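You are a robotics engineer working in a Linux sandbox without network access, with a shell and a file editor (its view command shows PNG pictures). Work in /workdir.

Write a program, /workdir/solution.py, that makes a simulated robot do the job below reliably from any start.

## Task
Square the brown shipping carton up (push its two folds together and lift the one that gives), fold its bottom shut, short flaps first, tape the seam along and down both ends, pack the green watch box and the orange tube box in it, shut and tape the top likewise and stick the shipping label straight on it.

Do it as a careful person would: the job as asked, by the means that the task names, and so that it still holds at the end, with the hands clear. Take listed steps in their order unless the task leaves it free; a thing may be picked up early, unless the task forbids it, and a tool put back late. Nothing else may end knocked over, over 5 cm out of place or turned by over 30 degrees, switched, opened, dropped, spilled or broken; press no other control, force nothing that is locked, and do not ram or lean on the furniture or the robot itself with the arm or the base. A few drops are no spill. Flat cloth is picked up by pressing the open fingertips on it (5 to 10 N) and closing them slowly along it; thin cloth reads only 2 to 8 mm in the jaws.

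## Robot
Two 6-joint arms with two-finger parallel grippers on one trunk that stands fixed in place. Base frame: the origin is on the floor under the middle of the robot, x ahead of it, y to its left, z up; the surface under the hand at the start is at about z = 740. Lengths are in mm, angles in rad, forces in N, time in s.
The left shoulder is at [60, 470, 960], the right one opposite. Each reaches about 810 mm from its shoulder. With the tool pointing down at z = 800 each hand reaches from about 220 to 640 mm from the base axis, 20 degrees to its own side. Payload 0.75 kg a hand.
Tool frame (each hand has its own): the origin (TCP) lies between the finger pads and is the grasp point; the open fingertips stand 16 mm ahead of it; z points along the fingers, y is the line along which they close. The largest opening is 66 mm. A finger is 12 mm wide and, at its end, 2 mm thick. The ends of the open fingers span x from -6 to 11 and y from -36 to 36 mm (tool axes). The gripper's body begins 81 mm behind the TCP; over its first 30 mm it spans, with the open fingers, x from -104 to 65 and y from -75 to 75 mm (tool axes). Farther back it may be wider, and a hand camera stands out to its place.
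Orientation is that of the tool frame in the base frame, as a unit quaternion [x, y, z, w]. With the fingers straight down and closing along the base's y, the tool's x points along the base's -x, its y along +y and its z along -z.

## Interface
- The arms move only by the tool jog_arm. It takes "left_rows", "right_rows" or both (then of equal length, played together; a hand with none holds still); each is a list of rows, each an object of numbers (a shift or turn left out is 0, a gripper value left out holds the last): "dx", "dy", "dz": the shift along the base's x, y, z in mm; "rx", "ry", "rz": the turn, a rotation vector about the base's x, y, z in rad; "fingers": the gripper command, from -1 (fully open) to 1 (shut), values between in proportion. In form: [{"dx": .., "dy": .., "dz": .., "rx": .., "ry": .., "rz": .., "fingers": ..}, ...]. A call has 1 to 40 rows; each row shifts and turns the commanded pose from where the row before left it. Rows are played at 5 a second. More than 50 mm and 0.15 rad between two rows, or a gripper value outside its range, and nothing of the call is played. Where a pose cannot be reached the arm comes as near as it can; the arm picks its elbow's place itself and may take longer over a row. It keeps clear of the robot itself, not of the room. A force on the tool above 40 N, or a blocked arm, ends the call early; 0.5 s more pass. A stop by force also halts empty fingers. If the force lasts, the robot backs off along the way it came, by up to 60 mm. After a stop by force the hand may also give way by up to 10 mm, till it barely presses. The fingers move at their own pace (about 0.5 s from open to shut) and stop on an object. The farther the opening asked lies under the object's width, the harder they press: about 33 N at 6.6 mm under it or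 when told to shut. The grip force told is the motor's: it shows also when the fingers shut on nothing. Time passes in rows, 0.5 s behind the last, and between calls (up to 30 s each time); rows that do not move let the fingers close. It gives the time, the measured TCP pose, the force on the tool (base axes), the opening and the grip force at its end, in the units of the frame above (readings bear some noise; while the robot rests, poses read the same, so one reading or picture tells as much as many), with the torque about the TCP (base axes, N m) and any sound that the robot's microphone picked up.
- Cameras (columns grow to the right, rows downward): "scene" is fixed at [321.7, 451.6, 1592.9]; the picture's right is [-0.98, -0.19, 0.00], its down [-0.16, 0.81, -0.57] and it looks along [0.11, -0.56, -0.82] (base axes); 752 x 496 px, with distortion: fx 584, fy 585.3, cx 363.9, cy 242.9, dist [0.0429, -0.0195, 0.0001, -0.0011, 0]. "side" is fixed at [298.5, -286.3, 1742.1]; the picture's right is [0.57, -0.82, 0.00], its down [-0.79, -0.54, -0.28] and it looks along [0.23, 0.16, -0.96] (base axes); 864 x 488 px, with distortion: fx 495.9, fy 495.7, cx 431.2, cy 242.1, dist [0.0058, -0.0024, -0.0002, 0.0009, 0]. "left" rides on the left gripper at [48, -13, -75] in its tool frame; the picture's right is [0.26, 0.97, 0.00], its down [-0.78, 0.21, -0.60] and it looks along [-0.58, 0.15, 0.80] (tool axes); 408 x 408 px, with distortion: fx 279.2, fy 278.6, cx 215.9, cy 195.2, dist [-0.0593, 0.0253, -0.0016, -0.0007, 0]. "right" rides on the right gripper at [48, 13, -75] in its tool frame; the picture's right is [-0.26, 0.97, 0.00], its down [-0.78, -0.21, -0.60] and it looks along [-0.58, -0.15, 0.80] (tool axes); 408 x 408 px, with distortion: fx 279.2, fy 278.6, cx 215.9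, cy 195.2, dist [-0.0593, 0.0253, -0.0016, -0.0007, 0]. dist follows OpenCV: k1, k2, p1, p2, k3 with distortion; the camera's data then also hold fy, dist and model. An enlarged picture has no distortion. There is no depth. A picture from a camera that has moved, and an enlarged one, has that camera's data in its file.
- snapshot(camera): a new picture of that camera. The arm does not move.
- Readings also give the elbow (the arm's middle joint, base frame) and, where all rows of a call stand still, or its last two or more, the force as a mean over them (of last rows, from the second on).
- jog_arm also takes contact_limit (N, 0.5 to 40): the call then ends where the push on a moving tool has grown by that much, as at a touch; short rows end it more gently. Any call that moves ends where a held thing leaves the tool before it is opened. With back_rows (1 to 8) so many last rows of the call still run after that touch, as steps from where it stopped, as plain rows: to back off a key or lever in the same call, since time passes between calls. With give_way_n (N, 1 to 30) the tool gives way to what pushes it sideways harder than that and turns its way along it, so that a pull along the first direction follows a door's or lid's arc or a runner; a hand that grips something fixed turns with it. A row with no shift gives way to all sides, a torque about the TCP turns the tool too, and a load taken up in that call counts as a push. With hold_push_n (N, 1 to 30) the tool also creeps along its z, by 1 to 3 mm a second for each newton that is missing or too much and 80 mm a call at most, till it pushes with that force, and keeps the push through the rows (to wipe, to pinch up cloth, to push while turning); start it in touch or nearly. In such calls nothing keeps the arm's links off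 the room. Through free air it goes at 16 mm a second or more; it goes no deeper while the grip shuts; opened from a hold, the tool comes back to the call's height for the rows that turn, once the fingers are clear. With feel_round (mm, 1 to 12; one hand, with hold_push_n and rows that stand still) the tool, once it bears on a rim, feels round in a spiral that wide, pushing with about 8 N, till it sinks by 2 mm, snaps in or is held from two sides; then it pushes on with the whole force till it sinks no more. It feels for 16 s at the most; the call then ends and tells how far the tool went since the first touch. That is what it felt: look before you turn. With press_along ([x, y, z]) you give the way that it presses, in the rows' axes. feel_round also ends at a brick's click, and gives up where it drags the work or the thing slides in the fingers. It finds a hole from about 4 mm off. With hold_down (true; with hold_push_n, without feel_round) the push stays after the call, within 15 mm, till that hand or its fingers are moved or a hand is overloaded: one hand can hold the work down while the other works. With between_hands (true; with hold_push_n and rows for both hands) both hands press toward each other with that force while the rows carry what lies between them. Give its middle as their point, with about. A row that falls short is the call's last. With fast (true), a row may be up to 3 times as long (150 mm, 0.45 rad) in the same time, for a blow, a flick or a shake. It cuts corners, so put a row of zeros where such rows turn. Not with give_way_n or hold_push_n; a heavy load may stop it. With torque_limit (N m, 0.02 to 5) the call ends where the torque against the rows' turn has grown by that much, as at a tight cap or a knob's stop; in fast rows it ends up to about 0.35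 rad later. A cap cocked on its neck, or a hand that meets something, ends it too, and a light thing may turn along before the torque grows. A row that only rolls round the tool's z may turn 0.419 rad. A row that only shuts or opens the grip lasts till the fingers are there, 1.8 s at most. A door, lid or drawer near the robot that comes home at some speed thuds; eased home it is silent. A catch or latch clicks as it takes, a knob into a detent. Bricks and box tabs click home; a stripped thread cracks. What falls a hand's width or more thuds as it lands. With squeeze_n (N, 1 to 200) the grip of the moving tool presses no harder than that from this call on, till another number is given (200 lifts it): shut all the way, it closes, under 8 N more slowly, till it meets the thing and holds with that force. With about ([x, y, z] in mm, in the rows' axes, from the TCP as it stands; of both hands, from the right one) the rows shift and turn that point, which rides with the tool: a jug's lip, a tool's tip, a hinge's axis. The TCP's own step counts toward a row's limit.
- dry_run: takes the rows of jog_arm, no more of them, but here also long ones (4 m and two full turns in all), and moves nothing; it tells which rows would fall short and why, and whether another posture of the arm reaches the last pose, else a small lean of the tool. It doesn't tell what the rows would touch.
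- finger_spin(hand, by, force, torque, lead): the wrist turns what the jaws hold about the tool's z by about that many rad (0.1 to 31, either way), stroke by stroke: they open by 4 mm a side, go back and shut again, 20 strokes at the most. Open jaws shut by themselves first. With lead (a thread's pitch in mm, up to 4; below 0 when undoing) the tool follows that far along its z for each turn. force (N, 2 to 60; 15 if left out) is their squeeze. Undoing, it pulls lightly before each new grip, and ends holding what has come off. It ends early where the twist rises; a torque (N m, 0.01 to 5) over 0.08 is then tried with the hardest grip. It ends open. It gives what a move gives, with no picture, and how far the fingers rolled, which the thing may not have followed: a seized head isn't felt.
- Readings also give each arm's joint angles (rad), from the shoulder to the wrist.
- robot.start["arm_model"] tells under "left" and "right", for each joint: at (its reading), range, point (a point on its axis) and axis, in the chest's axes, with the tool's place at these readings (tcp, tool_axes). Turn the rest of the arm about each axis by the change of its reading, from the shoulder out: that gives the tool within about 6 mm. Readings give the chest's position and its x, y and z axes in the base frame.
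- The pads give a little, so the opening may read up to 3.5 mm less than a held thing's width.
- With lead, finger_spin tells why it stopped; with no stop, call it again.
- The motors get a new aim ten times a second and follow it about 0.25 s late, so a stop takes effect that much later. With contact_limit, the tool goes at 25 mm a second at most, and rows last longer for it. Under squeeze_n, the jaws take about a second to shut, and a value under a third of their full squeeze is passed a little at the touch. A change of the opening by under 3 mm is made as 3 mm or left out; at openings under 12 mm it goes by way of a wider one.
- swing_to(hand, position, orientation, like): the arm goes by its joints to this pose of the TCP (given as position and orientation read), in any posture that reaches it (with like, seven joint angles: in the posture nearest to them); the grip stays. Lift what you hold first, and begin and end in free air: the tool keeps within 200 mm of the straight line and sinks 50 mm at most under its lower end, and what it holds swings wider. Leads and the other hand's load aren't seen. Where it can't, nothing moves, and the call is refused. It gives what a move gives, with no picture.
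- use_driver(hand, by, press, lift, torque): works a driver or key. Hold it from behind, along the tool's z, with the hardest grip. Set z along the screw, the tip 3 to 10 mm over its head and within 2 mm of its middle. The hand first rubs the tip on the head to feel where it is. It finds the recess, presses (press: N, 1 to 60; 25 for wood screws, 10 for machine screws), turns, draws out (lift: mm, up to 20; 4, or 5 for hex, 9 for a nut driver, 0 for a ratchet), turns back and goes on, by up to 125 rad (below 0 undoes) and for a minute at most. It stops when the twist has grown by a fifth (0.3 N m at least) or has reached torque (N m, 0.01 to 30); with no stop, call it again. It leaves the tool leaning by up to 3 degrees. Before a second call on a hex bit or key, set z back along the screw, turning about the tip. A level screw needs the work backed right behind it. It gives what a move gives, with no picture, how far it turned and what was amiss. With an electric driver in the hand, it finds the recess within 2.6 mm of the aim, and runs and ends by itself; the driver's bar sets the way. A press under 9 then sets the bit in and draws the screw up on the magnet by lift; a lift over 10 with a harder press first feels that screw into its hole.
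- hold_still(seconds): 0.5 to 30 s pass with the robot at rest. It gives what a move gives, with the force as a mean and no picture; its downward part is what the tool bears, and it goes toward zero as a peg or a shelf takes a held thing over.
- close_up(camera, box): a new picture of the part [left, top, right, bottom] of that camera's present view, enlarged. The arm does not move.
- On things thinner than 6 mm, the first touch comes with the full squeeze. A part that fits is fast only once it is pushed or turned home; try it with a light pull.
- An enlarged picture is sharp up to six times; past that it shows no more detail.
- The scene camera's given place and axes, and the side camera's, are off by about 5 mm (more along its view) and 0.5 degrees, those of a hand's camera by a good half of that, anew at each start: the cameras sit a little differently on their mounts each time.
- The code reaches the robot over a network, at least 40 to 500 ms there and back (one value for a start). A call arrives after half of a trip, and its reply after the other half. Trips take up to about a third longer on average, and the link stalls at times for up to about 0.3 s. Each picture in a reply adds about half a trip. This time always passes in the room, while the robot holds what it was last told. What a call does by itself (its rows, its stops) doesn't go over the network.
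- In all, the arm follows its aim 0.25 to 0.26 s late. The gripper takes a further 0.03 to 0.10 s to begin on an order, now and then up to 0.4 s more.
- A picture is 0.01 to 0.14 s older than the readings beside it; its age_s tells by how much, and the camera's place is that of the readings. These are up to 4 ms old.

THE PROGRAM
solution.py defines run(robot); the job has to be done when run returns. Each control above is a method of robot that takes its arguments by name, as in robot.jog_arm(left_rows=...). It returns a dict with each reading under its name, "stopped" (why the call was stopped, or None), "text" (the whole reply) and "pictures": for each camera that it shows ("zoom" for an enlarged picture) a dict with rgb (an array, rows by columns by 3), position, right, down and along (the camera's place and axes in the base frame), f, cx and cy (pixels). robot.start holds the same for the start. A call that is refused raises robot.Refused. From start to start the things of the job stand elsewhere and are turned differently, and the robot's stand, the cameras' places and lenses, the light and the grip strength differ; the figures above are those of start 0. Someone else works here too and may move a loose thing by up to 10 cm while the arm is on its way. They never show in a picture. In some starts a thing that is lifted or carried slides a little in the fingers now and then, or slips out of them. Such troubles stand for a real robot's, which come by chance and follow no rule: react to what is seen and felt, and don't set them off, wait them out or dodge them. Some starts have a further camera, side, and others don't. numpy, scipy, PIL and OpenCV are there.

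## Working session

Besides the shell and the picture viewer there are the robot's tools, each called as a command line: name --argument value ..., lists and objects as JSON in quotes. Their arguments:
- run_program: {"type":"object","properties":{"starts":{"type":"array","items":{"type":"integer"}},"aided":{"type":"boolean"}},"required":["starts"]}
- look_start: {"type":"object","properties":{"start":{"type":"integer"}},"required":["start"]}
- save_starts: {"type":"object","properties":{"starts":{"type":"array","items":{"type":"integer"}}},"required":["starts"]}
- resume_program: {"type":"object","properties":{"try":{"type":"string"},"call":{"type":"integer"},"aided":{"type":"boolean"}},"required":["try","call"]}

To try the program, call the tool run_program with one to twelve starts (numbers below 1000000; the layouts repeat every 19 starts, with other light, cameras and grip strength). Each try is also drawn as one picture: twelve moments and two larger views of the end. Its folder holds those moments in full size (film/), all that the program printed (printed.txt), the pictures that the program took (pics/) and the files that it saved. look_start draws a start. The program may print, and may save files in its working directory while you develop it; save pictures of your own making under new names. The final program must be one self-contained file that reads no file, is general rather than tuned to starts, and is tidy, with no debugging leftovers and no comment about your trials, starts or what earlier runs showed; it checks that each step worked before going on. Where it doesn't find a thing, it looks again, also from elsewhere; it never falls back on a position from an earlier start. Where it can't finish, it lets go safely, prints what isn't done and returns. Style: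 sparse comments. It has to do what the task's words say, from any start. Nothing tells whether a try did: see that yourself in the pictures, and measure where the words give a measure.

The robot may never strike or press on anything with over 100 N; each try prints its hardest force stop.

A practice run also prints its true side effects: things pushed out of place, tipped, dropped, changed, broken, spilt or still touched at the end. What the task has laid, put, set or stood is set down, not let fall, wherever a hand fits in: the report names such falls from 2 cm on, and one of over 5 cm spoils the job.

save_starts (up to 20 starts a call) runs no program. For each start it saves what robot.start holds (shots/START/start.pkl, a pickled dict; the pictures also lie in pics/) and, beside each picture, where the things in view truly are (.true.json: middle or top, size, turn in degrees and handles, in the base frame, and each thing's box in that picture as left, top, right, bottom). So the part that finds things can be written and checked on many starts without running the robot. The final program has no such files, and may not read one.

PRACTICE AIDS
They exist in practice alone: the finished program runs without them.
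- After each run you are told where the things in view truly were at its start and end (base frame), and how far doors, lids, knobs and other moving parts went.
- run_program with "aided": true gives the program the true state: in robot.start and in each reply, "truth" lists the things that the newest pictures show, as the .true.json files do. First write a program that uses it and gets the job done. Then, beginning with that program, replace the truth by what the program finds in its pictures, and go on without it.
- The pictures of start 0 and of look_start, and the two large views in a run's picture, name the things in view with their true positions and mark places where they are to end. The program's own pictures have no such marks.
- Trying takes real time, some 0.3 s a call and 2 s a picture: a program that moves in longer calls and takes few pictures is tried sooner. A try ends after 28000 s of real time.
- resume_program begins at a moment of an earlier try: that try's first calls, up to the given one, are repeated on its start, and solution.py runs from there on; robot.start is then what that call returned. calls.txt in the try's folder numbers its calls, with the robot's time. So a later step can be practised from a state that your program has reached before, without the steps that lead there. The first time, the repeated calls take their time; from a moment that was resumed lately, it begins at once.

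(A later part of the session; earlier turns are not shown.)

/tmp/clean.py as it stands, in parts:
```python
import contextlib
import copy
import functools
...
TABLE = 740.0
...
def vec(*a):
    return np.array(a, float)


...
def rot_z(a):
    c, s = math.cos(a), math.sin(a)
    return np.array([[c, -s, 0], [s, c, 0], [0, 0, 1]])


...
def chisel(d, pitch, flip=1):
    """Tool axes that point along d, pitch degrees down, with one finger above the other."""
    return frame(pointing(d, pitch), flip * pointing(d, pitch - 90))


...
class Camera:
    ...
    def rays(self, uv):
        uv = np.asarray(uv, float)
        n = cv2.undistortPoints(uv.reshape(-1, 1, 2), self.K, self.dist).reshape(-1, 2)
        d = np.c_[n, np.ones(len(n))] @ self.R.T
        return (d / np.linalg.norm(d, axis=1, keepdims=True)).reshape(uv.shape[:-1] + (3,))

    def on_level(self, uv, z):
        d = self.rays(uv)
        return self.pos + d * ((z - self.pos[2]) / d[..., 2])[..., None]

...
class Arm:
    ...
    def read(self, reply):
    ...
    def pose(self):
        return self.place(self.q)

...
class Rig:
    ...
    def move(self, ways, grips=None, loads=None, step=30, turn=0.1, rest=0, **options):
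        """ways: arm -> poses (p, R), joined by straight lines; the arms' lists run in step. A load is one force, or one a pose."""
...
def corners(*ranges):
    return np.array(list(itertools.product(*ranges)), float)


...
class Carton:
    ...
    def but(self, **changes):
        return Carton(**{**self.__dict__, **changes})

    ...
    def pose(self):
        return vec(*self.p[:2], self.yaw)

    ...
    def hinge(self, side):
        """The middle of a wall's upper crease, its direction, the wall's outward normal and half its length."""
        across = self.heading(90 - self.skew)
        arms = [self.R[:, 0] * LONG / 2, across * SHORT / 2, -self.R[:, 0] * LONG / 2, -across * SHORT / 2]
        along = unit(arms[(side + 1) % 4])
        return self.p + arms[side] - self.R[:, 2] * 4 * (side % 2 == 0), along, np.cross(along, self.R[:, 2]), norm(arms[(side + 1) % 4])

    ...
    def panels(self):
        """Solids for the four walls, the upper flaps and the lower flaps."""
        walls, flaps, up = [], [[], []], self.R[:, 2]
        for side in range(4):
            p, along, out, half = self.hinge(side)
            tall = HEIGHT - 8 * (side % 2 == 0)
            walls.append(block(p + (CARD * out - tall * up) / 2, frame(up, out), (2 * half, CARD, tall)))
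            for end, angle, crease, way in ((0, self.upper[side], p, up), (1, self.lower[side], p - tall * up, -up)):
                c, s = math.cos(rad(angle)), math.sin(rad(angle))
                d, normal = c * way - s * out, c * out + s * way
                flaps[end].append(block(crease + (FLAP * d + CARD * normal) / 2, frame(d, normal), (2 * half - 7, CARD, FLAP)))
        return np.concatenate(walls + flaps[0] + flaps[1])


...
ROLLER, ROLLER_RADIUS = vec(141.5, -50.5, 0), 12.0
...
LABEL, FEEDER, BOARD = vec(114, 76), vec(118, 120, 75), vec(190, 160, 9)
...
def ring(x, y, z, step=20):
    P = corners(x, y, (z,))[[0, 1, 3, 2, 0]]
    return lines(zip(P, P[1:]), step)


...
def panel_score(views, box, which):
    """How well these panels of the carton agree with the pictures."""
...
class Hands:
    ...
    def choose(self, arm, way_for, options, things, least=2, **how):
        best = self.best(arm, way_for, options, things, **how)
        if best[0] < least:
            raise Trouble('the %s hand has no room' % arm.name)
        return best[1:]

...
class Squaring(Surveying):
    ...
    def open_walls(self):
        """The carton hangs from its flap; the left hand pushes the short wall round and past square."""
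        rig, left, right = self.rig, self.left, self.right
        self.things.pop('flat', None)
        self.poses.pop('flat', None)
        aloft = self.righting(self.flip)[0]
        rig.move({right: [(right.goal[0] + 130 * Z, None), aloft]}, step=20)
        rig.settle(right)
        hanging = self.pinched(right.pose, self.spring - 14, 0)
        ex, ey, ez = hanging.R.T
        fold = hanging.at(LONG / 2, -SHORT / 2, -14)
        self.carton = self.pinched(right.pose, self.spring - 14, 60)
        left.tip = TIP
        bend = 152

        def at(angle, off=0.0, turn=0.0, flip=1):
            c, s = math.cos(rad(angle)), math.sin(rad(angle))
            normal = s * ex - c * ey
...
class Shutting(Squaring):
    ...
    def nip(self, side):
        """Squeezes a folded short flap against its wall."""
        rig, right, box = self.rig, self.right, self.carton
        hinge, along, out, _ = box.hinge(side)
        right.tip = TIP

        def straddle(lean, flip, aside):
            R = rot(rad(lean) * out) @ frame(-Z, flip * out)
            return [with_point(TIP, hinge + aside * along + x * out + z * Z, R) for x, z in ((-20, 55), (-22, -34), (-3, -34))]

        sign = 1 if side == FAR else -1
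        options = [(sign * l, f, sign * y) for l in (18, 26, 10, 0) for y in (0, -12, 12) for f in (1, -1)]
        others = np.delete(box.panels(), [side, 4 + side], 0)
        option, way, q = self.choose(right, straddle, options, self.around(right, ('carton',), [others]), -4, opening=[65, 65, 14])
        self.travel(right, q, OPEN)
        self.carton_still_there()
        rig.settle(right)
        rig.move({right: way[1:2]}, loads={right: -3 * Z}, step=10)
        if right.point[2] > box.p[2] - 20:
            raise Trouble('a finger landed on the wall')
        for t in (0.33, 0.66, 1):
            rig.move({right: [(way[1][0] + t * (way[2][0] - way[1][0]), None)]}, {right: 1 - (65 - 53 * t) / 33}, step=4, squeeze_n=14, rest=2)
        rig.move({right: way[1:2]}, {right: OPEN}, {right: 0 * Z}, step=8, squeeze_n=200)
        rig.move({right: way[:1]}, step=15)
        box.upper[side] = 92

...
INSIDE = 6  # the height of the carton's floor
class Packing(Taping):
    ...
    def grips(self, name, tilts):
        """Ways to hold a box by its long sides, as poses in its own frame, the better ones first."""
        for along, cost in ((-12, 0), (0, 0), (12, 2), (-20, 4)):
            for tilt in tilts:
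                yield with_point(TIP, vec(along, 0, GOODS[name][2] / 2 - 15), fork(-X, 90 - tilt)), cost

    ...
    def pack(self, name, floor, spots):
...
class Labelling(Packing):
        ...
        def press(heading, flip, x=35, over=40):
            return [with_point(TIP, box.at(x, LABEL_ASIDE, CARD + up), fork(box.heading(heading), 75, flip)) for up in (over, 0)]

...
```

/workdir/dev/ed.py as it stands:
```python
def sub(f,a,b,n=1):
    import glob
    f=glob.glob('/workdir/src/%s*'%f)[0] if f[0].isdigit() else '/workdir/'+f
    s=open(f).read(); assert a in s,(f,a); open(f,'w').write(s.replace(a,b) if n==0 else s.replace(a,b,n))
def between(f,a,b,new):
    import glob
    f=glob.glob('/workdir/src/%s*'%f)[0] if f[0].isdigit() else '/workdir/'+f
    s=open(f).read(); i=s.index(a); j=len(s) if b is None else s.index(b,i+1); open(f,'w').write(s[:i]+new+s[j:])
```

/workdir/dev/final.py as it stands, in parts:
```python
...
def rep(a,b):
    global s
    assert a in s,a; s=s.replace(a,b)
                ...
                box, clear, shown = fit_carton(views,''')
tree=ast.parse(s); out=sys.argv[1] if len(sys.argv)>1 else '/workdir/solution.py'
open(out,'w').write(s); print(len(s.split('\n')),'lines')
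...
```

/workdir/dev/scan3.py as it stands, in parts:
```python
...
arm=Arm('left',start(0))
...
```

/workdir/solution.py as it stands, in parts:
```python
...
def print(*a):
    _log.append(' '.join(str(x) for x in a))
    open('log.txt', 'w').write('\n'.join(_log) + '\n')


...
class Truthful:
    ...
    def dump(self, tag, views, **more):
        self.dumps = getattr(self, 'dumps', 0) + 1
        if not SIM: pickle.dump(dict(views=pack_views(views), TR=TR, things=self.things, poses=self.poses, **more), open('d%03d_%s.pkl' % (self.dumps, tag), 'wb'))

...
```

```bash
cd /workdir && python3 - <<'E'
exec(open('dev/ed.py').read())
sub('25',"""            p, along, out, half = self.hinge(side)
            tall""","""            p, _, out, half = self.hinge(side)
            tall""")
sub('60',"ex, ey, ez = hanging.R.T","ex, ey, _ = hanging.R.T")
sub('65',"option, way, q = self.choose(right, straddle","_, way, q = self.choose(right, straddle")
sub('dev/final.py',"tree=ast.parse(s);",'''rep("""    def on_level(self, uv, z):
        d = self.rays(uv)
        return self.pos + d * ((z - self.pos[2]) / d[..., 2])[..., None]

""","")
rep("        self.force = np.array(reply[n + '_force'])\\n","")
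rep("ROLLER, ROLLER_RADIUS = vec(141.5, -50.5, 0), 12.0","ROLLER = vec(141.5, -50.5, 0)")
tree=ast.parse(s);''')
sub('00',"import contextlib\n",'"""Squares a flat shipping carton, tapes its bottom, packs two boxes in it, tapes its top and labels it."""\nimport contextlib\n')
E
python3 dev/final.py /tmp/clean.py; awk 'length>150{print FILENAME":"FNR": "length": "$0}' src/*.py
```

```text
2511 lines
longest [161, 162, 162, 164, 164, 167, 168, 168, 172, 181, 190, 193]
src/28_sight.py:87: 156:     return np.array([(x + radius * math.cos(a), y + radius * math.sin(a), z, -math.sin(a), math.cos(a), 0) for a in np.arange(count) * 2 * math.pi / count])
src/28_sight.py:198: 181:     round_it = (corners(range(-25, 80, 8), (-52, -45, 45, 52), (z,)), {'dark': 2, 'else': -1}) if z == FEEDER[2] else (ring(x * 1.15, y * 1.2, z)[:, :3], {'brown': 1, 'else': -0.5})
src/28_sight.py:204: 157:     return Model([(grid(x * 0.94, y * 0.94, BOARD[2], 20), {'card': 2, 'else': -1}), (ring(x * 1.1, y * 1.1, 0)[:, :3], {'card': -1})], ring(x, y, BOARD[2]))
src/28_sight.py:253: 164:             return tape + panel_score(views, box.but(upper=np.where(np.arange(4) == side, a, box.upper)), [4 + side]) - min(25, 0.6 * abs(a - expected.upper[side]))
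src/28_sight.py:259: 155:     box, clear, shown = max((place(box.but(skew=box.skew + d), [box.pose] + guesses, 27) for d in ((0, -6, 6) if loose else (0,))), key=lambda fit: fit[1])
src/30_flat.py:105: 152:         q, room = arm.solve(target - rng.uniform(0.87, 1.13) * distance * (along - 0.12 * C[:, 1]) - R @ arm.mount[0], R, vec(0.8, 0.3, 1.2, 0, 1.2, 0))
src/55_survey.py:165: 162:         self.things = {'table': solids(corners((180, 1100), (-900, 900), (300, TABLE))), 'unseen': solids(corners((180, 1100), (-900, 900), (TABLE, TABLE + 90))),
src/60_square.py:26: 154:         via = via + max(grid((-90, 90), (-90, 90), 0, 15)[:, :2], key=lambda d: min(36, self.flat_gap(path(via + d, goal[:2], turn, ts))) - 0.1 * norm(d))
src/60_square.py:30: 158:         circles = np.array([rot_z(2 * math.pi * (loops + 1) * t)[:, 0] for t in ts]) * np.interp(ts, (0, 0.15, 0.9, 1), (0, 32, 32, 0))[:, None] * (loops > 0)
src/60_square.py:37: 164:         _, way, q = self.choose(right, rub, [(x, h) for x in (0, 40, -40) for h in (90, 0, 180, 270)], self.around(right, ('flat', 'table')), opening=66, enough=12)
src/60_square.py:63: 190:         yield pick(left, hold, [(x, p, t) for x in (-95, -135) for t in (0.2, 0.4, 0, 0.55, -0.2) for p in (46, 52)], self.around(left, ('flat', 'arm')), opening=66, skip=FINGERS, enough=12)
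src/60_square.py:120: 153:             rig.move({right: [with_point(right.tip, edge + R[:, 2] * (8 + a / 12), R)], left: [(None, None)]}, loads={right: push, left: steady}, step=6)
src/60_square.py:137: 158:         return [(on_raised_flap(pose, PINCH_AT, PINCH_DEPTH, a), chisel(rot_z(pose[2])[:, 1], a, flip)) for a in (60, 76, 92, 76, 60, 44) if self.raised < 38]
src/60_square.py:146: 167:         yield pick(self.right, carry, [(f, s) for s in (0, 7) for f in (1, -1)], self.around(self.right, ('flat', 'table', 'arm')), opening=40, skip=FINGERS, enough=4)
src/60_square.py:173: 193:         return [(p0 + t * (p1 - p0) + math.sin(math.pi * t) * vec(-35, -35, 35), rot_z(t * (self.place[2] - math.pi / 2)) @ rot_y(t * rad(168 - 2 * self.spring)) @ chisel(X, self.spring, flip))
src/65_shut.py:37: 168:             rig.move({arm: [way[1 + i]] for arm, way in ways.items()}, loads=dict.fromkeys(sides, -np.interp(abs(a), (22, 50), (22, 4)) * Z), step=5, rest=2 * (i == 0))
src/70_tape.py:125: 154:         """Tells where the roller has got to. The way is trimmed by the hand's lag along the steered axes, and by the gun's play along the pressed one."""
src/70_tape.py:130: 172:             if self.rig.move({right: [(p + box.R @ (self.trim * steer + give * press), R)]}, loads={right: box.R @ vec(push[0], 0, push[1])}, step=6, turn=0.05, **options):
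src/75_pack.py:84: 168:             way = [(centre + B @ grip[0] + carton.R @ vec(0, back * arm.side, up), B @ grip[1]) for back, up in ((35, 945 - floor), (12, 870 - floor), (0, 45), (0, 0))]
src/75_pack.py:142: 160:                  for i, place in enumerate([self.carton.pose] + self.places) for arm in (self.left, self.right) for grip, cost in self.grips(name, (32, 18, 0))]
src/75_pack.py:213: 162:             rooms = [self.putting(arm, name, self.grip, self.carton.moved(place), floor, spots(arm))[0] - 5 * (i > 0) - 0.1 * i for i, place in enumerate(places)]
src/75_pack.py:247: 161:         self.stack = self.pack('green', TABLE + INSIDE, lambda arm: [(x, y * arm.side, yaw * arm.side) for yaw in (90, 105) for y in (-17, -8) for x in (0, -6)])
```

```bash
cd /workdir && cp /tmp/clean.py /tmp/clean_before.py && python3 - <<'E'
exec(open('dev/ed.py').read())
def br(f,before,after,indent):
    sub(f,before+' '+after,before+'\n'+' '*indent+after)
br('28',"-math.sin(a), math.cos(a), 0)","for a in np.arange(count)",21)
sub('28',"""    round_it = (corners(range(-25, 80, 8), (-52, -45, 45, 52), (z,)), {'dark': 2, 'else': -1}) if z == FEEDER[2] else (ring(x * 1.15, y * 1.2, z)[:, :3], {'brown': 1, 'else': -0.5})
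""","""    round_it = ((corners(range(-25, 80, 8), (-52, -45, 45, 52), (z,)), {'dark': 2, 'else': -1}) if z == FEEDER[2]
                else (ring(x * 1.15, y * 1.2, z)[:, :3], {'brown': 1, 'else': -0.5}))
""")
br('28',"BOARD[2], 20), {'card': 2, 'else': -1}),","(ring(x * 1.1",18)
sub('28',"return tape + panel_score(views, box.but(upper=np.where(np.arange(4) == side, a, box.upper)), [4 + side]) - min(25, 0.6 * abs(a - expected.upper[side]))",
 "return (tape + panel_score(views, box.but(upper=np.where(np.arange(4) == side, a, box.upper)), [4 + side])\n                    - min(25, 0.6 * abs(a - expected.upper[side])))")
br('28',"for d in ((0, -6, 6) if loose else (0,))),","key=lambda fit",28)
br('30',"- R @ arm.mount[0],","R, vec(0.8",28)
br('55',"(300, TABLE))),","'unseen'",23)
br('60',"0, 15)[:, :2],","key=lambda d: min(36",24)
sub('60',"circles = np.array([rot_z(2 * math.pi * (loops + 1) * t)[:, 0] for t in ts]) * np.interp(ts, (0, 0.15, 0.9, 1), (0, 32, 32, 0))[:, None] * (loops > 0)",
 "circles = (np.array([rot_z(2 * math.pi * (loops + 1) * t)[:, 0] for t in ts])\n                   * np.interp(ts, (0, 0.15, 0.9, 1), (0, 32, 32, 0))[:, None] * (loops > 0))")
br('60',"for h in (90, 0, 180, 270)],","self.around",32)
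br('60',"for p in (46, 52)],","self.around",19)
br('60',"(8 + a / 12), R)], left: [(None, None)]},","loads=",21)
br('60',"chisel(rot_z(pose[2])[:, 1], a, flip))","for a in (60",16)
br('60',"for s in (0, 7) for f in (1, -1)],","self.around",19)
br('60',"vec(-35, -35, 35),","rot_z(t *",17)
br('65',"rig.move({arm: [way[1 + i]] for arm, way in ways.items()},","loads=dict.fromkeys(sides, -np",21)
sub('70',"Tells where the roller has got to. The way is trimmed by the hand's lag along the steered axes, and by the gun's play along the pressed one.","Tells where the roller has got to. The way is trimmed by the hand's lag along steer, and by the gun's play along press.")
br('70',"give * press), R)]},","loads=",29)
br('75',"back * arm.side, up), B @ grip[1])","for back",19)
br('75',"for arm in (self.left, self.right)","for grip, cost in self.grips(name, (32",17)
br('75',"- 5 * (i > 0) - 0.1 * i","for i, place in enumerate(places)]",21)
br('75',"self.pack('green', TABLE + INSIDE,","lambda arm",31)
E
python3 dev/final.py && python3 - <<'E'
import ast
a=ast.dump(ast.parse(open('/tmp/clean_before.py').read())).replace("Tells where the roller has got to. The way is trimmed by the hand's lag along the steered axes, and by the gun's play along the pressed one.","Tells where the roller has got to. The way is trimmed by the hand's lag along steer, and by the gun's play along press.")
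print(a==ast.dump(ast.parse(open('/workdir/solution.py').read())))
E
python3 -c "import solution"; grep -n "open(\|truth\|pickle\|print(" solution.py; cp -r src src_096; cp solution.py /workdir/clean_096.py
```

```text
2532 lines
longest [143, 144, 144, 144, 145, 145, 146, 146, 146, 146, 147, 150]
True
2503:                    print('Trying again to %s: %s.' % (name, trouble))
2529:            print('Stopped: %s. Not done: %s.' % (why, '; '.join(name for name, _ in steps[i:])))
2531:    print('The carton is packed, taped and labelled.')
```

run_program --starts '[110,111,112,113,114,115,116,117,118,119]'

```text
start 110: the program ran to its end; ended at 1165 s after 800 calls; force stops 0; side effects: none; picture: runs/096_start110/film.png
truly, at the start (base frame, mm): brown shipping carton middle [448.0, -199.0, 742.0], turned -41.0 degrees; green watch box middle [367.0, 175.0, 770.0], turned -79.0 degrees; brown shipping carton inside top [417.0, -235.0, 818.0], turned -41.0 degrees; orange tube box middle [455.0, 186.0, 768.0], turned 100.0 degrees; shipping label middle [617.0, 81.0, 815.0], turned -115.0 degrees; order board middle [437.0, 116.0, 744.0], turned -95.0 degrees; brown shipping carton left bottom flap middle [368.0, -246.0, 748.0], turned to 0.0 degrees (shut 90.0, open 0.0); brown shipping carton left wall middle [425.0, -179.0, 748.0], turned to 2.0 degrees (shut 90.0, open 0.0); brown shipping carton front bottom flap middle [388.0, -268.0, 742.0], turned to 0.0 degrees (shut 90.0, open 0.0); brown shipping carton left top flap middle [482.0, -113.0, 748.0], turned to 0.0 degrees (shut 90.0, open 0.0); brown shipping carton front top flap middle [507.0, -130.0, 742.0], turned to 0.0 degrees (shut 90.0, open 0.0); label feeder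 middle [641.0, 70.0, 777.0], turned -115.0 degrees; brown shipping carton back bottom flap middle [501.0, -366.0, 751.0], turned to 0.0 degrees (shut 90.0, open 0.0); brown shipping carton back wall middle [561.0, -297.0, 751.0], turned to 178.0 degrees (shut 90.0, open 0.0); brown shipping carton right bottom flap middle [527.0, -383.0, 744.0], turned to -0.0 degrees (shut 90.0, open 0.0); brown shipping carton back top flap middle [621.0, -228.0, 751.0], turned to 0.0 degrees (shut 90.0, open 0.0)
truly, at the end (base frame, mm): brown shipping carton middle [396.0, -23.0, 795.0], turned 0.0 degrees; green watch box middle [394.0, -117.0, 764.0], turned -90.0 degrees; brown shipping carton inside top [396.0, -100.0, 748.0], turned 0.0 degrees; orange tube box middle [395.0, -106.0, 804.0], turned 91.0 degrees; shipping label middle [394.0, -60.0, 850.0], turned -89.0 degrees; red tape gun middle [470.0, -546.0, 769.0], turned 10.0 degrees
truly, parts that move: brown shipping carton left bottom flap turns from 90 (shut) to 0 (open) degrees: 0 at the start, 0 to 167.2 on the way, 89.7 at the end; brown shipping carton left wall turns from 90 (shut) to 0 (open) degrees: 2 at the start, 2 to 135 on the way, 89.6 at the end; brown shipping carton front bottom flap turns from 90 (shut) to 0 (open) degrees: 0 at the start, -4.8 to 90.1 on the way, 90 at the end; brown shipping carton left top flap turns from 90 (shut) to 0 (open) degrees: 0 at the start, 0 to 165.9 on the way, 90 at the end; brown shipping carton front top flap turns from 90 (shut) to 0 (open) degrees: 0 at the start, -68.9 to 90.3 on the way, 90.3 at the end; brown shipping carton back bottom flap turns from 90 (shut) to 0 (open) degrees: 0 at the start, -72.6 to 90.5 on the way, 90 at the end; brown shipping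 carton back wall turns from 90 (shut) to 0 (open) degrees: 178 at the start, 45 to 178 on the way, 90.4 at the end; brown shipping carton right bottom flap turns from 90 (shut) to 0 (open) degrees: -0 at the start, -0.1 to 165.4 on the way, 89.7 at the end
Trying again to square the carton: the flat has been moved.
The carton is packed, taped and labelled.

start 111: the program ran to its end; ended at 1722 s after 927 calls; force stops 0; side effects: none; picture: runs/096_start111/film.png
truly, at the start (base frame, mm): brown shipping carton middle [376.0, -72.0, 742.0], turned -76.0 degrees; green watch box middle [322.0, 195.0, 770.0], turned 47.0 degrees; brown shipping carton inside top [330.0, -84.0, 818.0], turned -76.0 degrees; orange tube box middle [447.0, 209.0, 768.0], turned 47.0 degrees; shipping label middle [577.0, 234.0, 815.0], turned -104.0 degrees; brown shipping carton left wall middle [369.0, -43.0, 748.0], turned to 2.0 degrees (shut 90.0, open 0.0); brown shipping carton left bottom flap middle [284.0, -65.0, 748.0], turned to 0.0 degrees (shut 90.0, open 0.0); brown shipping carton front bottom flap middle [288.0, -95.0, 742.0], turned to 0.0 degrees (shut 90.0, open 0.0); brown shipping carton left top flap middle [453.0, -21.0, 748.0], turned to 0.0 degrees (shut 90.0, open 0.0); brown shipping carton front top flap middle [465.0, -50.0, 742.0], turned to 0.0 degrees (shut 90.0, open 0.0); brown shipping carton back wall middle [414.0, -218.0, 751.0], turned to 178.0 degrees (shut 90.0, open 0.0); brown shipping carton back bottom flap middle [325.0, -240.0, 751.0], turned to 0.0 degrees (shut 90.0, open 0.0); brown shipping carton back top flap middle [502.0, -195.0, 751.0], turned to 0.0 degrees (shut 90.0, open 0.0); order board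 middle [361.0, 232.0, 744.0], turned -90.0 degrees; label feeder middle [602.0, 228.0, 777.0], turned -104.0 degrees; red tape gun middle [440.0, -417.0, 769.0], turned 7.0 degrees
truly, at the end (base frame, mm): brown shipping carton middle [362.0, -12.0, 795.0], turned 2.0 degrees; green watch box middle [367.0, -109.0, 764.0], turned 94.0 degrees; brown shipping carton inside top [365.0, -89.0, 748.0], turned 2.0 degrees; orange tube box middle [368.0, -102.0, 804.0], turned -87.0 degrees; shipping label middle [363.0, -52.0, 850.0], turned -88.0 degrees; brown shipping carton back top flap middle [370.0, -128.0, 848.0], turned to 90.2 degrees (shut 90.0, open 0.0); red tape gun middle [441.0, -418.0, 769.0], turned 7.0 degrees; brown shipping carton back wall middle [372.0, -166.0, 795.0], turned to 91.8 degrees (shut 90.0, open 0.0); brown shipping carton left top flap middle [298.0, -90.0, 844.0], turned to 90.6 degrees (shut 90.0, open 0.0); order board middle [361.0, 232.0, 744.0], turned -90.0 degrees; brown shipping carton right top flap middle [436.0, -88.0, 843.0], turned to 92.4 degrees (shut 90.0, open 0.0); brown shipping carton left wall middle [260.0, -93.0, 795.0], turned to 88.2 degrees (shut 90.0, open 0.0); brown shipping carton front top flap middle [363.0, -51.0, 848.0], turned to 90.4 degrees (shut 90.0, open 0.0); brown shipping carton back bottom flap middle [370.0, -128.0, 742.0], turned to 90.0 degrees (shut 90.0, open 0.0); brown shipping carton left bottom flap middle [298.0, -90.0, 745.0], turned to 89.7 degrees (shut 90.0, open 0.0); brown shipping carton right wall middle [474.0, -86.0, 795.0], turned to 88.2 degrees (shut 90.0, open 0.0)
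truly, parts that move: brown shipping carton left wall turns from 90 (shut) to 0 (open) degrees: 2 at the start, 2 to 135 on the way, 88.2 at the end; brown shipping carton left bottom flap turns from 90 (shut) to 0 (open) degrees: 0 at the start, 0 to 165.2 on the way, 89.7 at the end; brown shipping carton front bottom flap turns from 90 (shut) to 0 (open) degrees: 0 at the start, -3.8 to 90.4 on the way, 90 at the end; brown shipping carton left top flap turns from 90 (shut) to 0 (open) degrees: 0 at the start, 0 to 167.3 on the way, 90.6 at the end; brown shipping carton front top flap turns from 90 (shut) to 0 (open) degrees: 0 at the start, -66.4 to 90.4 on the way, 90.4 at the end; brown shipping carton back wall turns from 90 (shut) to 0 (open) degrees: 178 at the start, 45 to 178 on the way, 91.8 at the end; brown shipping carton back bottom flap turns from 90 (shut) to 0 (open) degrees: 0 at the start, -92.3 to 90.4 on the way, 90 at the end; brown shipping carton back top flap turns from 90 (shut) to 0 (open) degrees: 0 at the start, -84.4 to 90.4 on the way, 90.2 at the end
Trying again to fold the long flaps of the top and tape them: the flaps are not shut.
Trying again to fold the long flaps of the top and tape them: the flaps are not shut.
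Trying again to fold the long flaps of the top and tape them: the flaps are not shut.
Trying again to fold the long flaps of the top and tape them: the flaps are not shut.
The carton is packed, taped and labelled.

start 112: the program ran to its end; ended at 1229 s after 772 calls; force stops 0; side effects: none; picture: runs/096_start112/film.png
truly, at the start (base frame, mm): brown shipping carton middle [445.0, -144.0, 742.0], turned -72.0 degrees; green watch box middle [343.0, 135.0, 770.0], turned -46.0 degrees; brown shipping carton inside top [401.0, -158.0, 818.0], turned -72.0 degrees; orange tube box middle [496.0, 104.0, 768.0], turned -124.0 degrees; shipping label middle [601.0, 123.0, 815.0], turned -88.0 degrees; brown shipping carton left bottom flap middle [353.0, -142.0, 748.0], turned to 0.0 degrees (shut 90.0, open 0.0); brown shipping carton front bottom flap middle [359.0, -172.0, 742.0], turned to 0.0 degrees (shut 90.0, open 0.0); brown shipping carton left wall middle [436.0, -115.0, 748.0], turned to 2.0 degrees (shut 90.0, open 0.0); brown shipping carton back bottom flap middle [405.0, -315.0, 751.0], turned to 0.0 degrees (shut 90.0, open 0.0); brown shipping carton back wall middle [492.0, -286.0, 751.0], turned to 178.0 degrees (shut 90.0, open 0.0); brown shipping carton left top flap middle [519.0, -88.0, 748.0], turned to 0.0 degrees (shut 90.0, open 0.0); brown shipping carton front top flap middle [532.0, -115.0, 742.0], turned to 0.0 degrees (shut 90.0, open 0.0); brown shipping carton back top flap middle [579.0, -258.0, 751.0], turned to 0.0 degrees (shut 90.0, open 0.0); red tape gun middle [474.0, -511.0, 769.0], turned 11.0 degrees; order board middle [420.0, 170.0, 744.0], turned -90.0 degrees; label feeder middle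 [627.0, 124.0, 777.0], turned -88.0 degrees
truly, at the end (base frame, mm): brown shipping carton middle [393.0, -19.0, 795.0], turned 1.0 degrees; green watch box middle [393.0, -114.0, 764.0], turned -90.0 degrees; brown shipping carton inside top [394.0, -96.0, 748.0], turned 1.0 degrees; orange tube box middle [392.0, -104.0, 804.0], turned 89.0 degrees; shipping label middle [392.0, -63.0, 850.0], turned -90.0 degrees; brown shipping carton back top flap middle [395.0, -135.0, 848.0], turned to 90.2 degrees (shut 90.0, open 0.0); brown shipping carton back wall middle [395.0, -173.0, 795.0], turned to 90.2 degrees (shut 90.0, open 0.0); brown shipping carton left top flap middle [326.0, -97.0, 844.0], turned to 90.0 degrees (shut 90.0, open 0.0); red tape gun middle [477.0, -511.0, 769.0], turned 10.0 degrees; brown shipping carton left wall middle [287.0, -98.0, 795.0], turned to 89.8 degrees (shut 90.0, open 0.0); brown shipping carton right top flap middle [463.0, -96.0, 844.0], turned to 90.0 degrees (shut 90.0, open 0.0); brown shipping carton front top flap middle [394.0, -58.0, 848.0], turned to 90.3 degrees (shut 90.0, open 0.0); order board middle [420.0, 170.0, 744.0], turned -90.0 degrees; brown shipping carton back bottom flap middle [395.0, -135.0, 742.0], turned to 90.0 degrees (shut 90.0, open 0.0); brown shipping carton left bottom flap middle [326.0, -97.0, 745.0], turned to 89.7 degrees (shut 90.0, open 0.0)
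truly, parts that move: brown shipping carton left bottom flap turns from 90 (shut) to 0 (open) degrees: 0 at the start, 0 to 166.1 on the way, 89.7 at the end; brown shipping carton front bottom flap turns from 90 (shut) to 0 (open) degrees: 0 at the start, -4.3 to 90.4 on the way, 90 at the end; brown shipping carton left wall turns from 90 (shut) to 0 (open) degrees: 2 at the start, 2 to 135 on the way, 89.8 at the end; brown shipping carton back bottom flap turns from 90 (shut) to 0 (open) degrees: 0 at the start, -88.4 to 90.5 on the way, 90 at the end; brown shipping carton back wall turns from 90 (shut) to 0 (open) degrees: 178 at the start, 45 to 178 on the way, 90.2 at the end; brown shipping carton left top flap turns from 90 (shut) to 0 (open) degrees: 0 at the start, 0 to 164 on the way, 90 at the end; brown shipping carton front top flap turns from 90 (shut) to 0 (open) degrees: 0 at the start, -66.9 to 90.3 on the way, 90.3 at the end; brown shipping carton back top flap turns from 90 (shut) to 0 (open) degrees: 0 at the start, -72.2 to 90.4 on the way, 90.2 at the end
The carton is packed, taped and labelled.

start 113: the program ran to its end; ended at 1269 s after 855 calls; force stops 0; side effects: none; picture: runs/096_start113/film.png
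truly, at the start (base frame, mm): brown shipping carton middle [457.0, -143.0, 742.0], turned -82.0 degrees; green watch box middle [334.0, 257.0, 770.0], turned 177.0 degrees; brown shipping carton inside top [410.0, -150.0, 818.0], turned -82.0 degrees; orange tube box middle [292.0, 169.0, 768.0], turned 179.0 degrees; shipping label middle [570.0, 149.0, 815.0], turned -103.0 degrees; brown shipping carton left bottom flap middle [366.0, -126.0, 748.0], turned to 0.0 degrees (shut 90.0, open 0.0); brown shipping carton left wall middle [453.0, -113.0, 748.0], turned to 2.0 degrees (shut 90.0, open 0.0); brown shipping carton front bottom flap middle [367.0, -156.0, 742.0], turned to 0.0 degrees (shut 90.0, open 0.0); brown shipping carton left top flap middle [539.0, -100.0, 748.0], turned to 0.0 degrees (shut 90.0, open 0.0); brown shipping carton front top flap middle [547.0, -130.0, 742.0], turned to 0.0 degrees (shut 90.0, open 0.0); brown shipping carton back bottom flap middle [389.0, -305.0, 751.0], turned to 0.0 degrees (shut 90.0, open 0.0); brown shipping carton back wall middle [479.0, -291.0, 751.0], turned to 178.0 degrees (shut 90.0, open 0.0); brown shipping carton right bottom flap middle [397.0, -334.0, 744.0], turned to -0.0 degrees (shut 90.0, open 0.0); brown shipping carton right wall middle [484.0, -321.0, 744.0], turned to 2.0 degrees (shut 90.0, open 0.0); brown shipping carton back top flap middle [569.0, -278.0, 751.0], turned to 0.0 degrees (shut 90.0, open 0.0); order board middle [370.0, 181.0, 744.0], turned -96.0 degrees
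truly, at the end (base frame, mm): brown shipping carton middle [366.0, -23.0, 795.0], turned 0.0 degrees; green watch box middle [365.0, -117.0, 764.0], turned -89.0 degrees; brown shipping carton inside top [367.0, -100.0, 748.0], turned 0.0 degrees; orange tube box middle [368.0, -108.0, 804.0], turned 90.0 degrees; shipping label middle [366.0, -62.0, 850.0], turned -90.0 degrees; order board middle [370.0, 180.0, 744.0], turned -96.0 degrees
truly, parts that move: brown shipping carton left bottom flap turns from 90 (shut) to 0 (open) degrees: 0 at the start, 0 to 166.6 on the way, 89.7 at the end; brown shipping carton left wall turns from 90 (shut) to 0 (open) degrees: 2 at the start, 2 to 135 on the way, 89.7 at the end; brown shipping carton front bottom flap turns from 90 (shut) to 0 (open) degrees: 0 at the start, -5.1 to 90.6 on the way, 90 at the end; brown shipping carton left top flap turns from 90 (shut) to 0 (open) degrees: 0 at the start, 0 to 165 on the way, 90 at the end; brown shipping carton front top flap turns from 90 (shut) to 0 (open) degrees: 0 at the start, -69.2 to 90.4 on the way, 90.3 at the end; brown shipping carton back bottom flap turns from 90 (shut) to 0 (open) degrees: 0 at the start, -86.7 to 90.6 on the way, 90 at the end; brown shipping carton back wall turns from 90 (shut) to 0 (open) degrees: 178 at the start, 45 to 178 on the way, 90.3 at the end; brown shipping carton right bottom flap turns from 90 (shut) to 0 (open) degrees: -0 at the start, -0 to 168.6 on the way, 89.7 at the end
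Trying again to fold the long flaps of the top and tape them: the tape does not run all along the seam.
The carton is packed, taped and labelled.

start 114: the program ran to its end; ended at 1261 s after 907 calls; force stops 3, the hardest at 73 N; side effects: none; picture: runs/096_start114/film.png
truly, at the start (base frame, mm): brown shipping carton middle [430.0, -148.0, 742.0], turned -90.0 degrees; green watch box middle [455.0, 100.0, 770.0], turned -77.0 degrees; brown shipping carton inside top [383.0, -148.0, 818.0], turned -90.0 degrees; orange tube box middle [483.0, 223.0, 768.0], turned 162.0 degrees; shipping label middle [604.0, 140.0, 815.0], turned -90.0 degrees; brown shipping carton left wall middle [430.0, -118.0, 748.0], turned to 2.0 degrees (shut 90.0, open 0.0); brown shipping carton left bottom flap middle [343.0, -118.0, 748.0], turned to 0.0 degrees (shut 90.0, open 0.0); brown shipping carton front bottom flap middle [339.0, -148.0, 742.0], turned to 0.0 degrees (shut 90.0, open 0.0); brown shipping carton left top flap middle [517.0, -117.0, 748.0], turned to 0.0 degrees (shut 90.0, open 0.0); brown shipping carton front top flap middle [522.0, -147.0, 742.0], turned to 0.0 degrees (shut 90.0, open 0.0); brown shipping carton back wall middle [431.0, -298.0, 751.0], turned to 178.0 degrees (shut 90.0, open 0.0); brown shipping carton back bottom flap middle [340.0, -298.0, 751.0], turned to 0.0 degrees (shut 90.0, open 0.0); brown shipping carton back top flap middle [523.0, -297.0, 751.0], turned to 0.0 degrees (shut 90.0, open 0.0); order board middle [420.0, 170.0, 744.0], turned -90.0 degrees; label feeder middle [630.0, 140.0, 777.0], turned -90.0 degrees; red tape gun middle [495.0, -510.0, 769.0], turned 10.0 degrees
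truly, at the end (base frame, mm): brown shipping carton middle [397.0, -24.0, 795.0], turned 3.0 degrees; green watch box middle [401.0, -121.0, 764.0], turned -88.0 degrees; brown shipping carton inside top [401.0, -101.0, 748.0], turned 3.0 degrees; orange tube box middle [400.0, -113.0, 804.0], turned 92.0 degrees; shipping label middle [397.0, -65.0, 850.0], turned -87.0 degrees; brown shipping carton back top flap middle [402.0, -140.0, 848.0], turned to 90.3 degrees (shut 90.0, open 0.0); brown shipping carton back wall middle [404.0, -178.0, 795.0], turned to 89.7 degrees (shut 90.0, open 0.0); brown shipping carton left top flap middle [332.0, -105.0, 843.0], turned to 91.8 degrees (shut 90.0, open 0.0); brown shipping carton left wall middle [294.0, -106.0, 795.0], turned to 90.3 degrees (shut 90.0, open 0.0); red tape gun middle [503.0, -512.0, 769.0], turned 9.0 degrees; brown shipping carton front top flap middle [399.0, -62.0, 848.0], turned to 90.5 degrees (shut 90.0, open 0.0); brown shipping carton right top flap middle [469.0, -97.0, 843.0], turned to 92.1 degrees (shut 90.0, open 0.0); order board middle [420.0, 170.0, 744.0], turned -90.0 degrees; brown shipping carton back bottom flap middle [402.0, -140.0, 742.0], turned to 90.0 degrees (shut 90.0, open 0.0); brown shipping carton left bottom flap middle [332.0, -105.0, 745.0], turned to 89.7 degrees (shut 90.0, open 0.0)
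truly, parts that move: brown shipping carton left wall turns from 90 (shut) to 0 (open) degrees: 2 at the start, 2 to 135 on the way, 90.3 at the end; brown shipping carton left bottom flap turns from 90 (shut) to 0 (open) degrees: 0 at the start, 0 to 167.2 on the way, 89.7 at the end; brown shipping carton front bottom flap turns from 90 (shut) to 0 (open) degrees: 0 at the start, -6 to 90.5 on the way, 90 at the end; brown shipping carton left top flap turns from 90 (shut) to 0 (open) degrees: 0 at the start, -0.7 to 166.6 on the way, 91.8 at the end; brown shipping carton front top flap turns from 90 (shut) to 0 (open) degrees: 0 at the start, -70 to 90.5 on the way, 90.5 at the end; brown shipping carton back wall turns from 90 (shut) to 0 (open) degrees: 178 at the start, 45 to 178 on the way, 89.7 at the end; brown shipping carton back bottom flap turns from 90 (shut) to 0 (open) degrees: 0 at the start, -49.8 to 90.5 on the way, 90 at the end; brown shipping carton back top flap turns from 90 (shut) to 0 (open) degrees: 0 at the start, -74.6 to 90.5 on the way, 90.3 at the end
Trying again to square the carton: the flap did not come up.
The carton is packed, taped and labelled.

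start 115: the program ran to its end; ended at 1364 s after 790 calls; force stops 0; side effects: none; picture: runs/096_start115/film.png
truly, at the start (base frame, mm): brown shipping carton middle [387.0, -117.0, 742.0], turned -115.0 degrees; green watch box middle [409.0, 146.0, 770.0], turned 73.0 degrees; brown shipping carton inside top [344.0, -98.0, 818.0], turned -115.0 degrees; orange tube box middle [402.0, 275.0, 768.0], turned 111.0 degrees; shipping label middle [526.0, 94.0, 815.0], turned -68.0 degrees; order board middle [319.0, 205.0, 744.0], turned -93.0 degrees; label feeder middle [550.0, 104.0, 777.0], turned -68.0 degrees; brown shipping carton left bottom flap middle [320.0, -53.0, 748.0], turned to 0.0 degrees (shut 90.0, open 0.0); brown shipping carton front bottom flap middle [304.0, -79.0, 742.0], turned to 0.0 degrees (shut 90.0, open 0.0); brown shipping carton back bottom flap middle [241.0, -215.0, 751.0], turned to 0.0 degrees (shut 90.0, open 0.0); brown shipping carton right bottom flap middle [232.0, -244.0, 744.0], turned to -0.0 degrees (shut 90.0, open 0.0); brown shipping carton left wall middle [400.0, -90.0, 748.0], turned to 2.0 degrees (shut 90.0, open 0.0); brown shipping carton back wall middle [324.0, -253.0, 751.0], turned to 178.0 degrees (shut 90.0, open 0.0); brown shipping carton right wall middle [312.0, -281.0, 744.0], turned to 2.0 degrees (shut 90.0, open 0.0); green shorts middle [614.0, 364.0, 773.0], its own corners (two of the hem, then the upper outer ends) [[604.0, 318.0, 741.0], [734.0, 327.0, 741.0], [733.0, 432.0, 746.0], [584.0, 457.0, 742.0]], the middle of its top edge [690.0, 384.0, 741.0], 18% lying open; brown shipping carton left top flap middle [479.0, -127.0, 748.0], turned to 0.0 degrees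 (shut 90.0, open 0.0)
truly, at the end (base frame, mm): brown shipping carton middle [368.0, -19.0, 795.0], turned 0.0 degrees; green watch box middle [369.0, -114.0, 768.0], turned 105.0 degrees; brown shipping carton inside top [368.0, -96.0, 748.0], turned 0.0 degrees; orange tube box middle [370.0, -105.0, 808.0], turned 90.0 degrees; shipping label middle [368.0, -57.0, 850.0], turned -89.0 degrees; order board middle [319.0, 205.0, 744.0], turned -93.0 degrees; red tape gun middle [387.0, -526.0, 769.0], turned 4.0 degrees; green shorts middle [614.0, 364.0, 773.0], its own corners (two of the hem, then the upper outer ends) [[604.0, 318.0, 741.0], [734.0, 327.0, 741.0], [733.0, 432.0, 746.0], [584.0, 457.0, 742.0]], the middle of its top edge [690.0, 384.0, 741.0], 18% lying open
truly, parts that move: brown shipping carton left bottom flap turns from 90 (shut) to 0 (open) degrees: 0 at the start, 0 to 168.3 on the way, 89.7 at the end; brown shipping carton front bottom flap turns from 90 (shut) to 0 (open) degrees: 0 at the start, -5.4 to 90.5 on the way, 90 at the end; brown shipping carton back bottom flap turns from 90 (shut) to 0 (open) degrees: 0 at the start, -87 to 90.5 on the way, 90 at the end; brown shipping carton right bottom flap turns from 90 (shut) to 0 (open) degrees: -0 at the start, -0 to 168.7 on the way, 89.7 at the end; brown shipping carton left wall turns from 90 (shut) to 0 (open) degrees: 2 at the start, 2 to 135 on the way, 89.3 at the end; brown shipping carton back wall turns from 90 (shut) to 0 (open) degrees: 178 at the start, 45 to 178 on the way, 90.7 at the end; brown shipping carton right wall turns from 90 (shut) to 0 (open) degrees: 2 at the start, 2 to 135 on the way, 89.3 at the end; brown shipping carton left top flap turns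 from 90 (shut) to 0 (open) degrees: 0 at the start, 0 to 165.4 on the way, 92.4 at the end
The carton is packed, taped and labelled.

start 116: the program ran to its end; ended at 1089 s after 770 calls; force stops 0; side effects: none; picture: runs/096_start116/film.png
truly, at the start (base frame, mm): brown shipping carton middle [452.0, -154.0, 742.0], turned -93.0 degrees; green watch box middle [367.0, 266.0, 770.0], turned 20.0 degrees; brown shipping carton inside top [405.0, -151.0, 818.0], turned -93.0 degrees; orange tube box middle [503.0, 209.0, 768.0], turned -124.0 degrees; shipping label middle [614.0, 163.0, 815.0], turned -96.0 degrees; order board middle [409.0, 217.0, 744.0], turned -99.0 degrees; brown shipping carton front bottom flap middle [361.0, -148.0, 742.0], turned to 0.0 degrees (shut 90.0, open 0.0); brown shipping carton left bottom flap middle [366.0, -118.0, 748.0], turned to 0.0 degrees (shut 90.0, open 0.0); brown shipping carton back bottom flap middle [352.0, -298.0, 751.0], turned to 0.0 degrees (shut 90.0, open 0.0); brown shipping carton back wall middle [443.0, -303.0, 751.0], turned to 178.0 degrees (shut 90.0, open 0.0); brown shipping carton left wall middle [454.0, -124.0, 748.0], turned to 2.0 degrees (shut 90.0, open 0.0); brown shipping carton left top flap middle [541.0, -129.0, 748.0], turned to 0.0 degrees (shut 90.0, open 0.0); brown shipping carton front top flap middle [543.0, -159.0, 742.0], turned to 0.0 degrees (shut 90.0, open 0.0); brown shipping carton back top flap middle [534.0, -309.0, 751.0], turned to 0.0 degrees (shut 90.0, open 0.0); label feeder middle [640.0, 161.0, 777.0], turned -96.0 degrees; red tape gun middle [486.0, -483.0, 769.0], turned 1.0 degrees
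truly, at the end (base frame, mm): brown shipping carton middle [397.0, -21.0, 795.0], turned 0.0 degrees; green watch box middle [393.0, -113.0, 766.0], turned 90.0 degrees; brown shipping carton inside top [397.0, -98.0, 748.0], turned 0.0 degrees; orange tube box middle [395.0, -107.0, 806.0], turned 90.0 degrees; shipping label middle [392.0, -62.0, 851.0], turned -91.0 degrees; brown shipping carton back top flap middle [397.0, -137.0, 848.0], turned to 90.2 degrees (shut 90.0, open 0.0); brown shipping carton back wall middle [397.0, -175.0, 795.0], turned to 90.0 degrees (shut 90.0, open 0.0); brown shipping carton left top flap middle [328.0, -98.0, 844.0], turned to 90.0 degrees (shut 90.0, open 0.0); order board middle [409.0, 217.0, 744.0], turned -99.0 degrees; red tape gun middle [489.0, -487.0, 769.0], turned -1.0 degrees; brown shipping carton right top flap middle [466.0, -98.0, 844.0], turned to 90.0 degrees (shut 90.0, open 0.0); brown shipping carton left wall middle [290.0, -97.0, 795.0], turned to 90.0 degrees (shut 90.0, open 0.0); brown shipping carton front top flap middle [397.0, -59.0, 848.0], turned to 90.3 degrees (shut 90.0, open 0.0); brown shipping carton back bottom flap middle [397.0, -137.0, 742.0], turned to 90.0 degrees (shut 90.0, open 0.0); brown shipping carton left bottom flap middle [328.0, -98.0, 745.0], turned to 89.7 degrees (shut 90.0, open 0.0); brown shipping carton right wall middle [504.0, -98.0, 795.0], turned to 90.0 degrees (shut 90.0, open 0.0)
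truly, parts that move: brown shipping carton front bottom flap turns from 90 (shut) to 0 (open) degrees: 0 at the start, -5.1 to 90.3 on the way, 90 at the end; brown shipping carton left bottom flap turns from 90 (shut) to 0 (open) degrees: 0 at the start, 0 to 166.8 on the way, 89.7 at the end; brown shipping carton back bottom flap turns from 90 (shut) to 0 (open) degrees: 0 at the start, -78.6 to 90.3 on the way, 90 at the end; brown shipping carton back wall turns from 90 (shut) to 0 (open) degrees: 178 at the start, 45 to 178 on the way, 90 at the end; brown shipping carton left wall turns from 90 (shut) to 0 (open) degrees: 2 at the start, 2 to 135 on the way, 90 at the end; brown shipping carton left top flap turns from 90 (shut) to 0 (open) degrees: 0 at the start, 0 to 166.4 on the way, 90 at the end; brown shipping carton front top flap turns from 90 (shut) to 0 (open) degrees: 0 at the start, -66.6 to 90.3 on the way, 90.3 at the end; brown shipping carton back top flap turns from 90 (shut) to 0 (open) degrees: 0 at the start, -74.9 to 90.3 on the way, 90.2 at the end
The carton is packed, taped and labelled.

start 117: the program ran to its end; ended at 1749 s after 1058 calls; force stops 2, the hardest at 51 N; side effects: none; picture: runs/096_start117/film.png
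truly, at the start (base frame, mm): brown shipping carton middle [448.0, -181.0, 742.0], turned -62.0 degrees; green watch box middle [355.0, 156.0, 770.0], turned 29.0 degrees; brown shipping carton inside top [406.0, -203.0, 818.0], turned -62.0 degrees; orange tube box middle [484.0, 79.0, 768.0], turned -121.0 degrees; shipping label middle [621.0, 72.0, 815.0], turned -90.0 degrees; brown shipping carton left bottom flap middle [357.0, -195.0, 748.0], turned to 0.0 degrees (shut 90.0, open 0.0); brown shipping carton front bottom flap middle [367.0, -223.0, 742.0], turned to 0.0 degrees (shut 90.0, open 0.0); brown shipping carton left wall middle [434.0, -154.0, 748.0], turned to 2.0 degrees (shut 90.0, open 0.0); brown shipping carton back bottom flap middle [437.0, -356.0, 751.0], turned to 0.0 degrees (shut 90.0, open 0.0); brown shipping carton back wall middle [518.0, -313.0, 751.0], turned to 178.0 degrees (shut 90.0, open 0.0); brown shipping carton left top flap middle [511.0, -113.0, 748.0], turned to 0.0 degrees (shut 90.0, open 0.0); brown shipping carton front top flap middle [529.0, -138.0, 742.0], turned to 0.0 degrees (shut 90.0, open 0.0); order board middle [425.0, 120.0, 744.0], turned -106.0 degrees; brown shipping carton back top flap middle [599.0, -271.0, 751.0], turned to 0.0 degrees (shut 90.0, open 0.0)
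truly, at the end (base frame, mm): brown shipping carton middle [405.0, -31.0, 795.0], turned -2.0 degrees; green watch box middle [404.0, -128.0, 765.0], turned 88.0 degrees; brown shipping carton inside top [402.0, -107.0, 748.0], turned -2.0 degrees; orange tube box middle [404.0, -116.0, 805.0], turned 88.0 degrees; shipping label middle [621.0, 72.0, 815.0], turned -90.0 degrees; order board middle [425.0, 120.0, 744.0], turned -106.0 degrees
truly, parts that move: brown shipping carton left bottom flap turns from 90 (shut) to 0 (open) degrees: 0 at the start, 0 to 165.7 on the way, 89.7 at the end; brown shipping carton front bottom flap turns from 90 (shut) to 0 (open) degrees: 0 at the start, -4 to 89.8 on the way, 89.8 at the end; brown shipping carton left wall turns from 90 (shut) to 0 (open) degrees: 2 at the start, 2 to 135 on the way, 88.2 at the end; brown shipping carton back bottom flap turns from 90 (shut) to 0 (open) degrees: 0 at the start, -65.1 to 90.4 on the way, 89.8 at the end; brown shipping carton back wall turns from 90 (shut) to 0 (open) degrees: 178 at the start, 45 to 178 on the way, 91.8 at the end; brown shipping carton left top flap turns from 90 (shut) to 0 (open) degrees: 0 at the start, -0.3 to 167 on the way, 90.8 at the end; brown shipping carton front top flap turns from 90 (shut) to 0 (open) degrees: 0 at the start, -69.9 to 88.4 on the way, 50.7 at the end; brown shipping carton back top flap turns from 90 (shut) to 0 (open) degrees: 0 at the start, -72.9 to 90.4 on the way, 53.3 at the end
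Trying again to fold the long flaps of the bottom and tape them: something slipped out of the right hand.
Trying again to fold the long flaps of the top and tape them: something slipped out of the right hand.
Trying again to fold the long flaps of the top and tape them: the gun is not to be seen.
Trying again to fold the long flaps of the top and tape them: the gun is not to be seen.
Trying again to fold the long flaps of the top and tape them: the gun is not to be seen.
Trying again to fold the long flaps of the top and tape them: the gun is not to be seen.
Trying again to fold the long flaps of the top and tape them: the gun is not to be seen.
Trying again to fold the long flaps of the top and tape them: the gun is not to be seen.
Trying again to fold the long flaps of the top and tape them: the gun is not to be seen.
Trying again to fold the long flaps of the top and tape them: the gun is not to be seen.
Stopped: the gun is not to be seen. Not done: fold the long flaps of the top and tape them; stick the label on; put the tape gun back and clear the hands.

start 118: the program ran to its end; ended at 1275 s after 866 calls; force stops 0; side effects: none; picture: runs/096_start118/film.png
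truly, at the start (base frame, mm): brown shipping carton middle [382.0, -276.0, 742.0], turned -83.0 degrees; green watch box middle [401.0, -6.0, 770.0], turned -123.0 degrees; brown shipping carton inside top [335.0, -282.0, 818.0], turned -83.0 degrees; orange tube box middle [261.0, 107.0, 764.0], turned 10.0 degrees; shipping label middle [517.0, -24.0, 815.0], turned -107.0 degrees; order board middle [336.0, 26.0, 744.0], turned -78.0 degrees; label feeder middle [542.0, -31.0, 777.0], turned -107.0 degrees; brown shipping carton back wall middle [399.0, -425.0, 751.0], turned to 178.0 degrees (shut 90.0, open 0.0); brown shipping carton back top flap middle [490.0, -415.0, 751.0], turned to 0.0 degrees (shut 90.0, open 0.0); brown shipping carton right wall middle [403.0, -455.0, 744.0], turned to 2.0 degrees (shut 90.0, open 0.0); brown shipping carton right top flap middle [490.0, -445.0, 744.0], turned to -0.0 degrees (shut 90.0, open 0.0); brown shipping carton left wall middle [379.0, -246.0, 748.0], turned to 2.0 degrees (shut 90.0, open 0.0); brown shipping carton back bottom flap middle [309.0, -436.0, 751.0], turned to 0.0 degrees (shut 90.0, open 0.0); brown shipping carton right bottom flap middle [316.0, -465.0, 744.0], turned to -0.0 degrees (shut 90.0, open 0.0); brown shipping carton left bottom flap middle [292.0, -257.0, 748.0], turned to 0.0 degrees (shut 90.0, open 0.0); brown shipping carton left top flap middle [465.0, -236.0, 748.0], turned to 0.0 degrees (shut 90.0, open 0.0)
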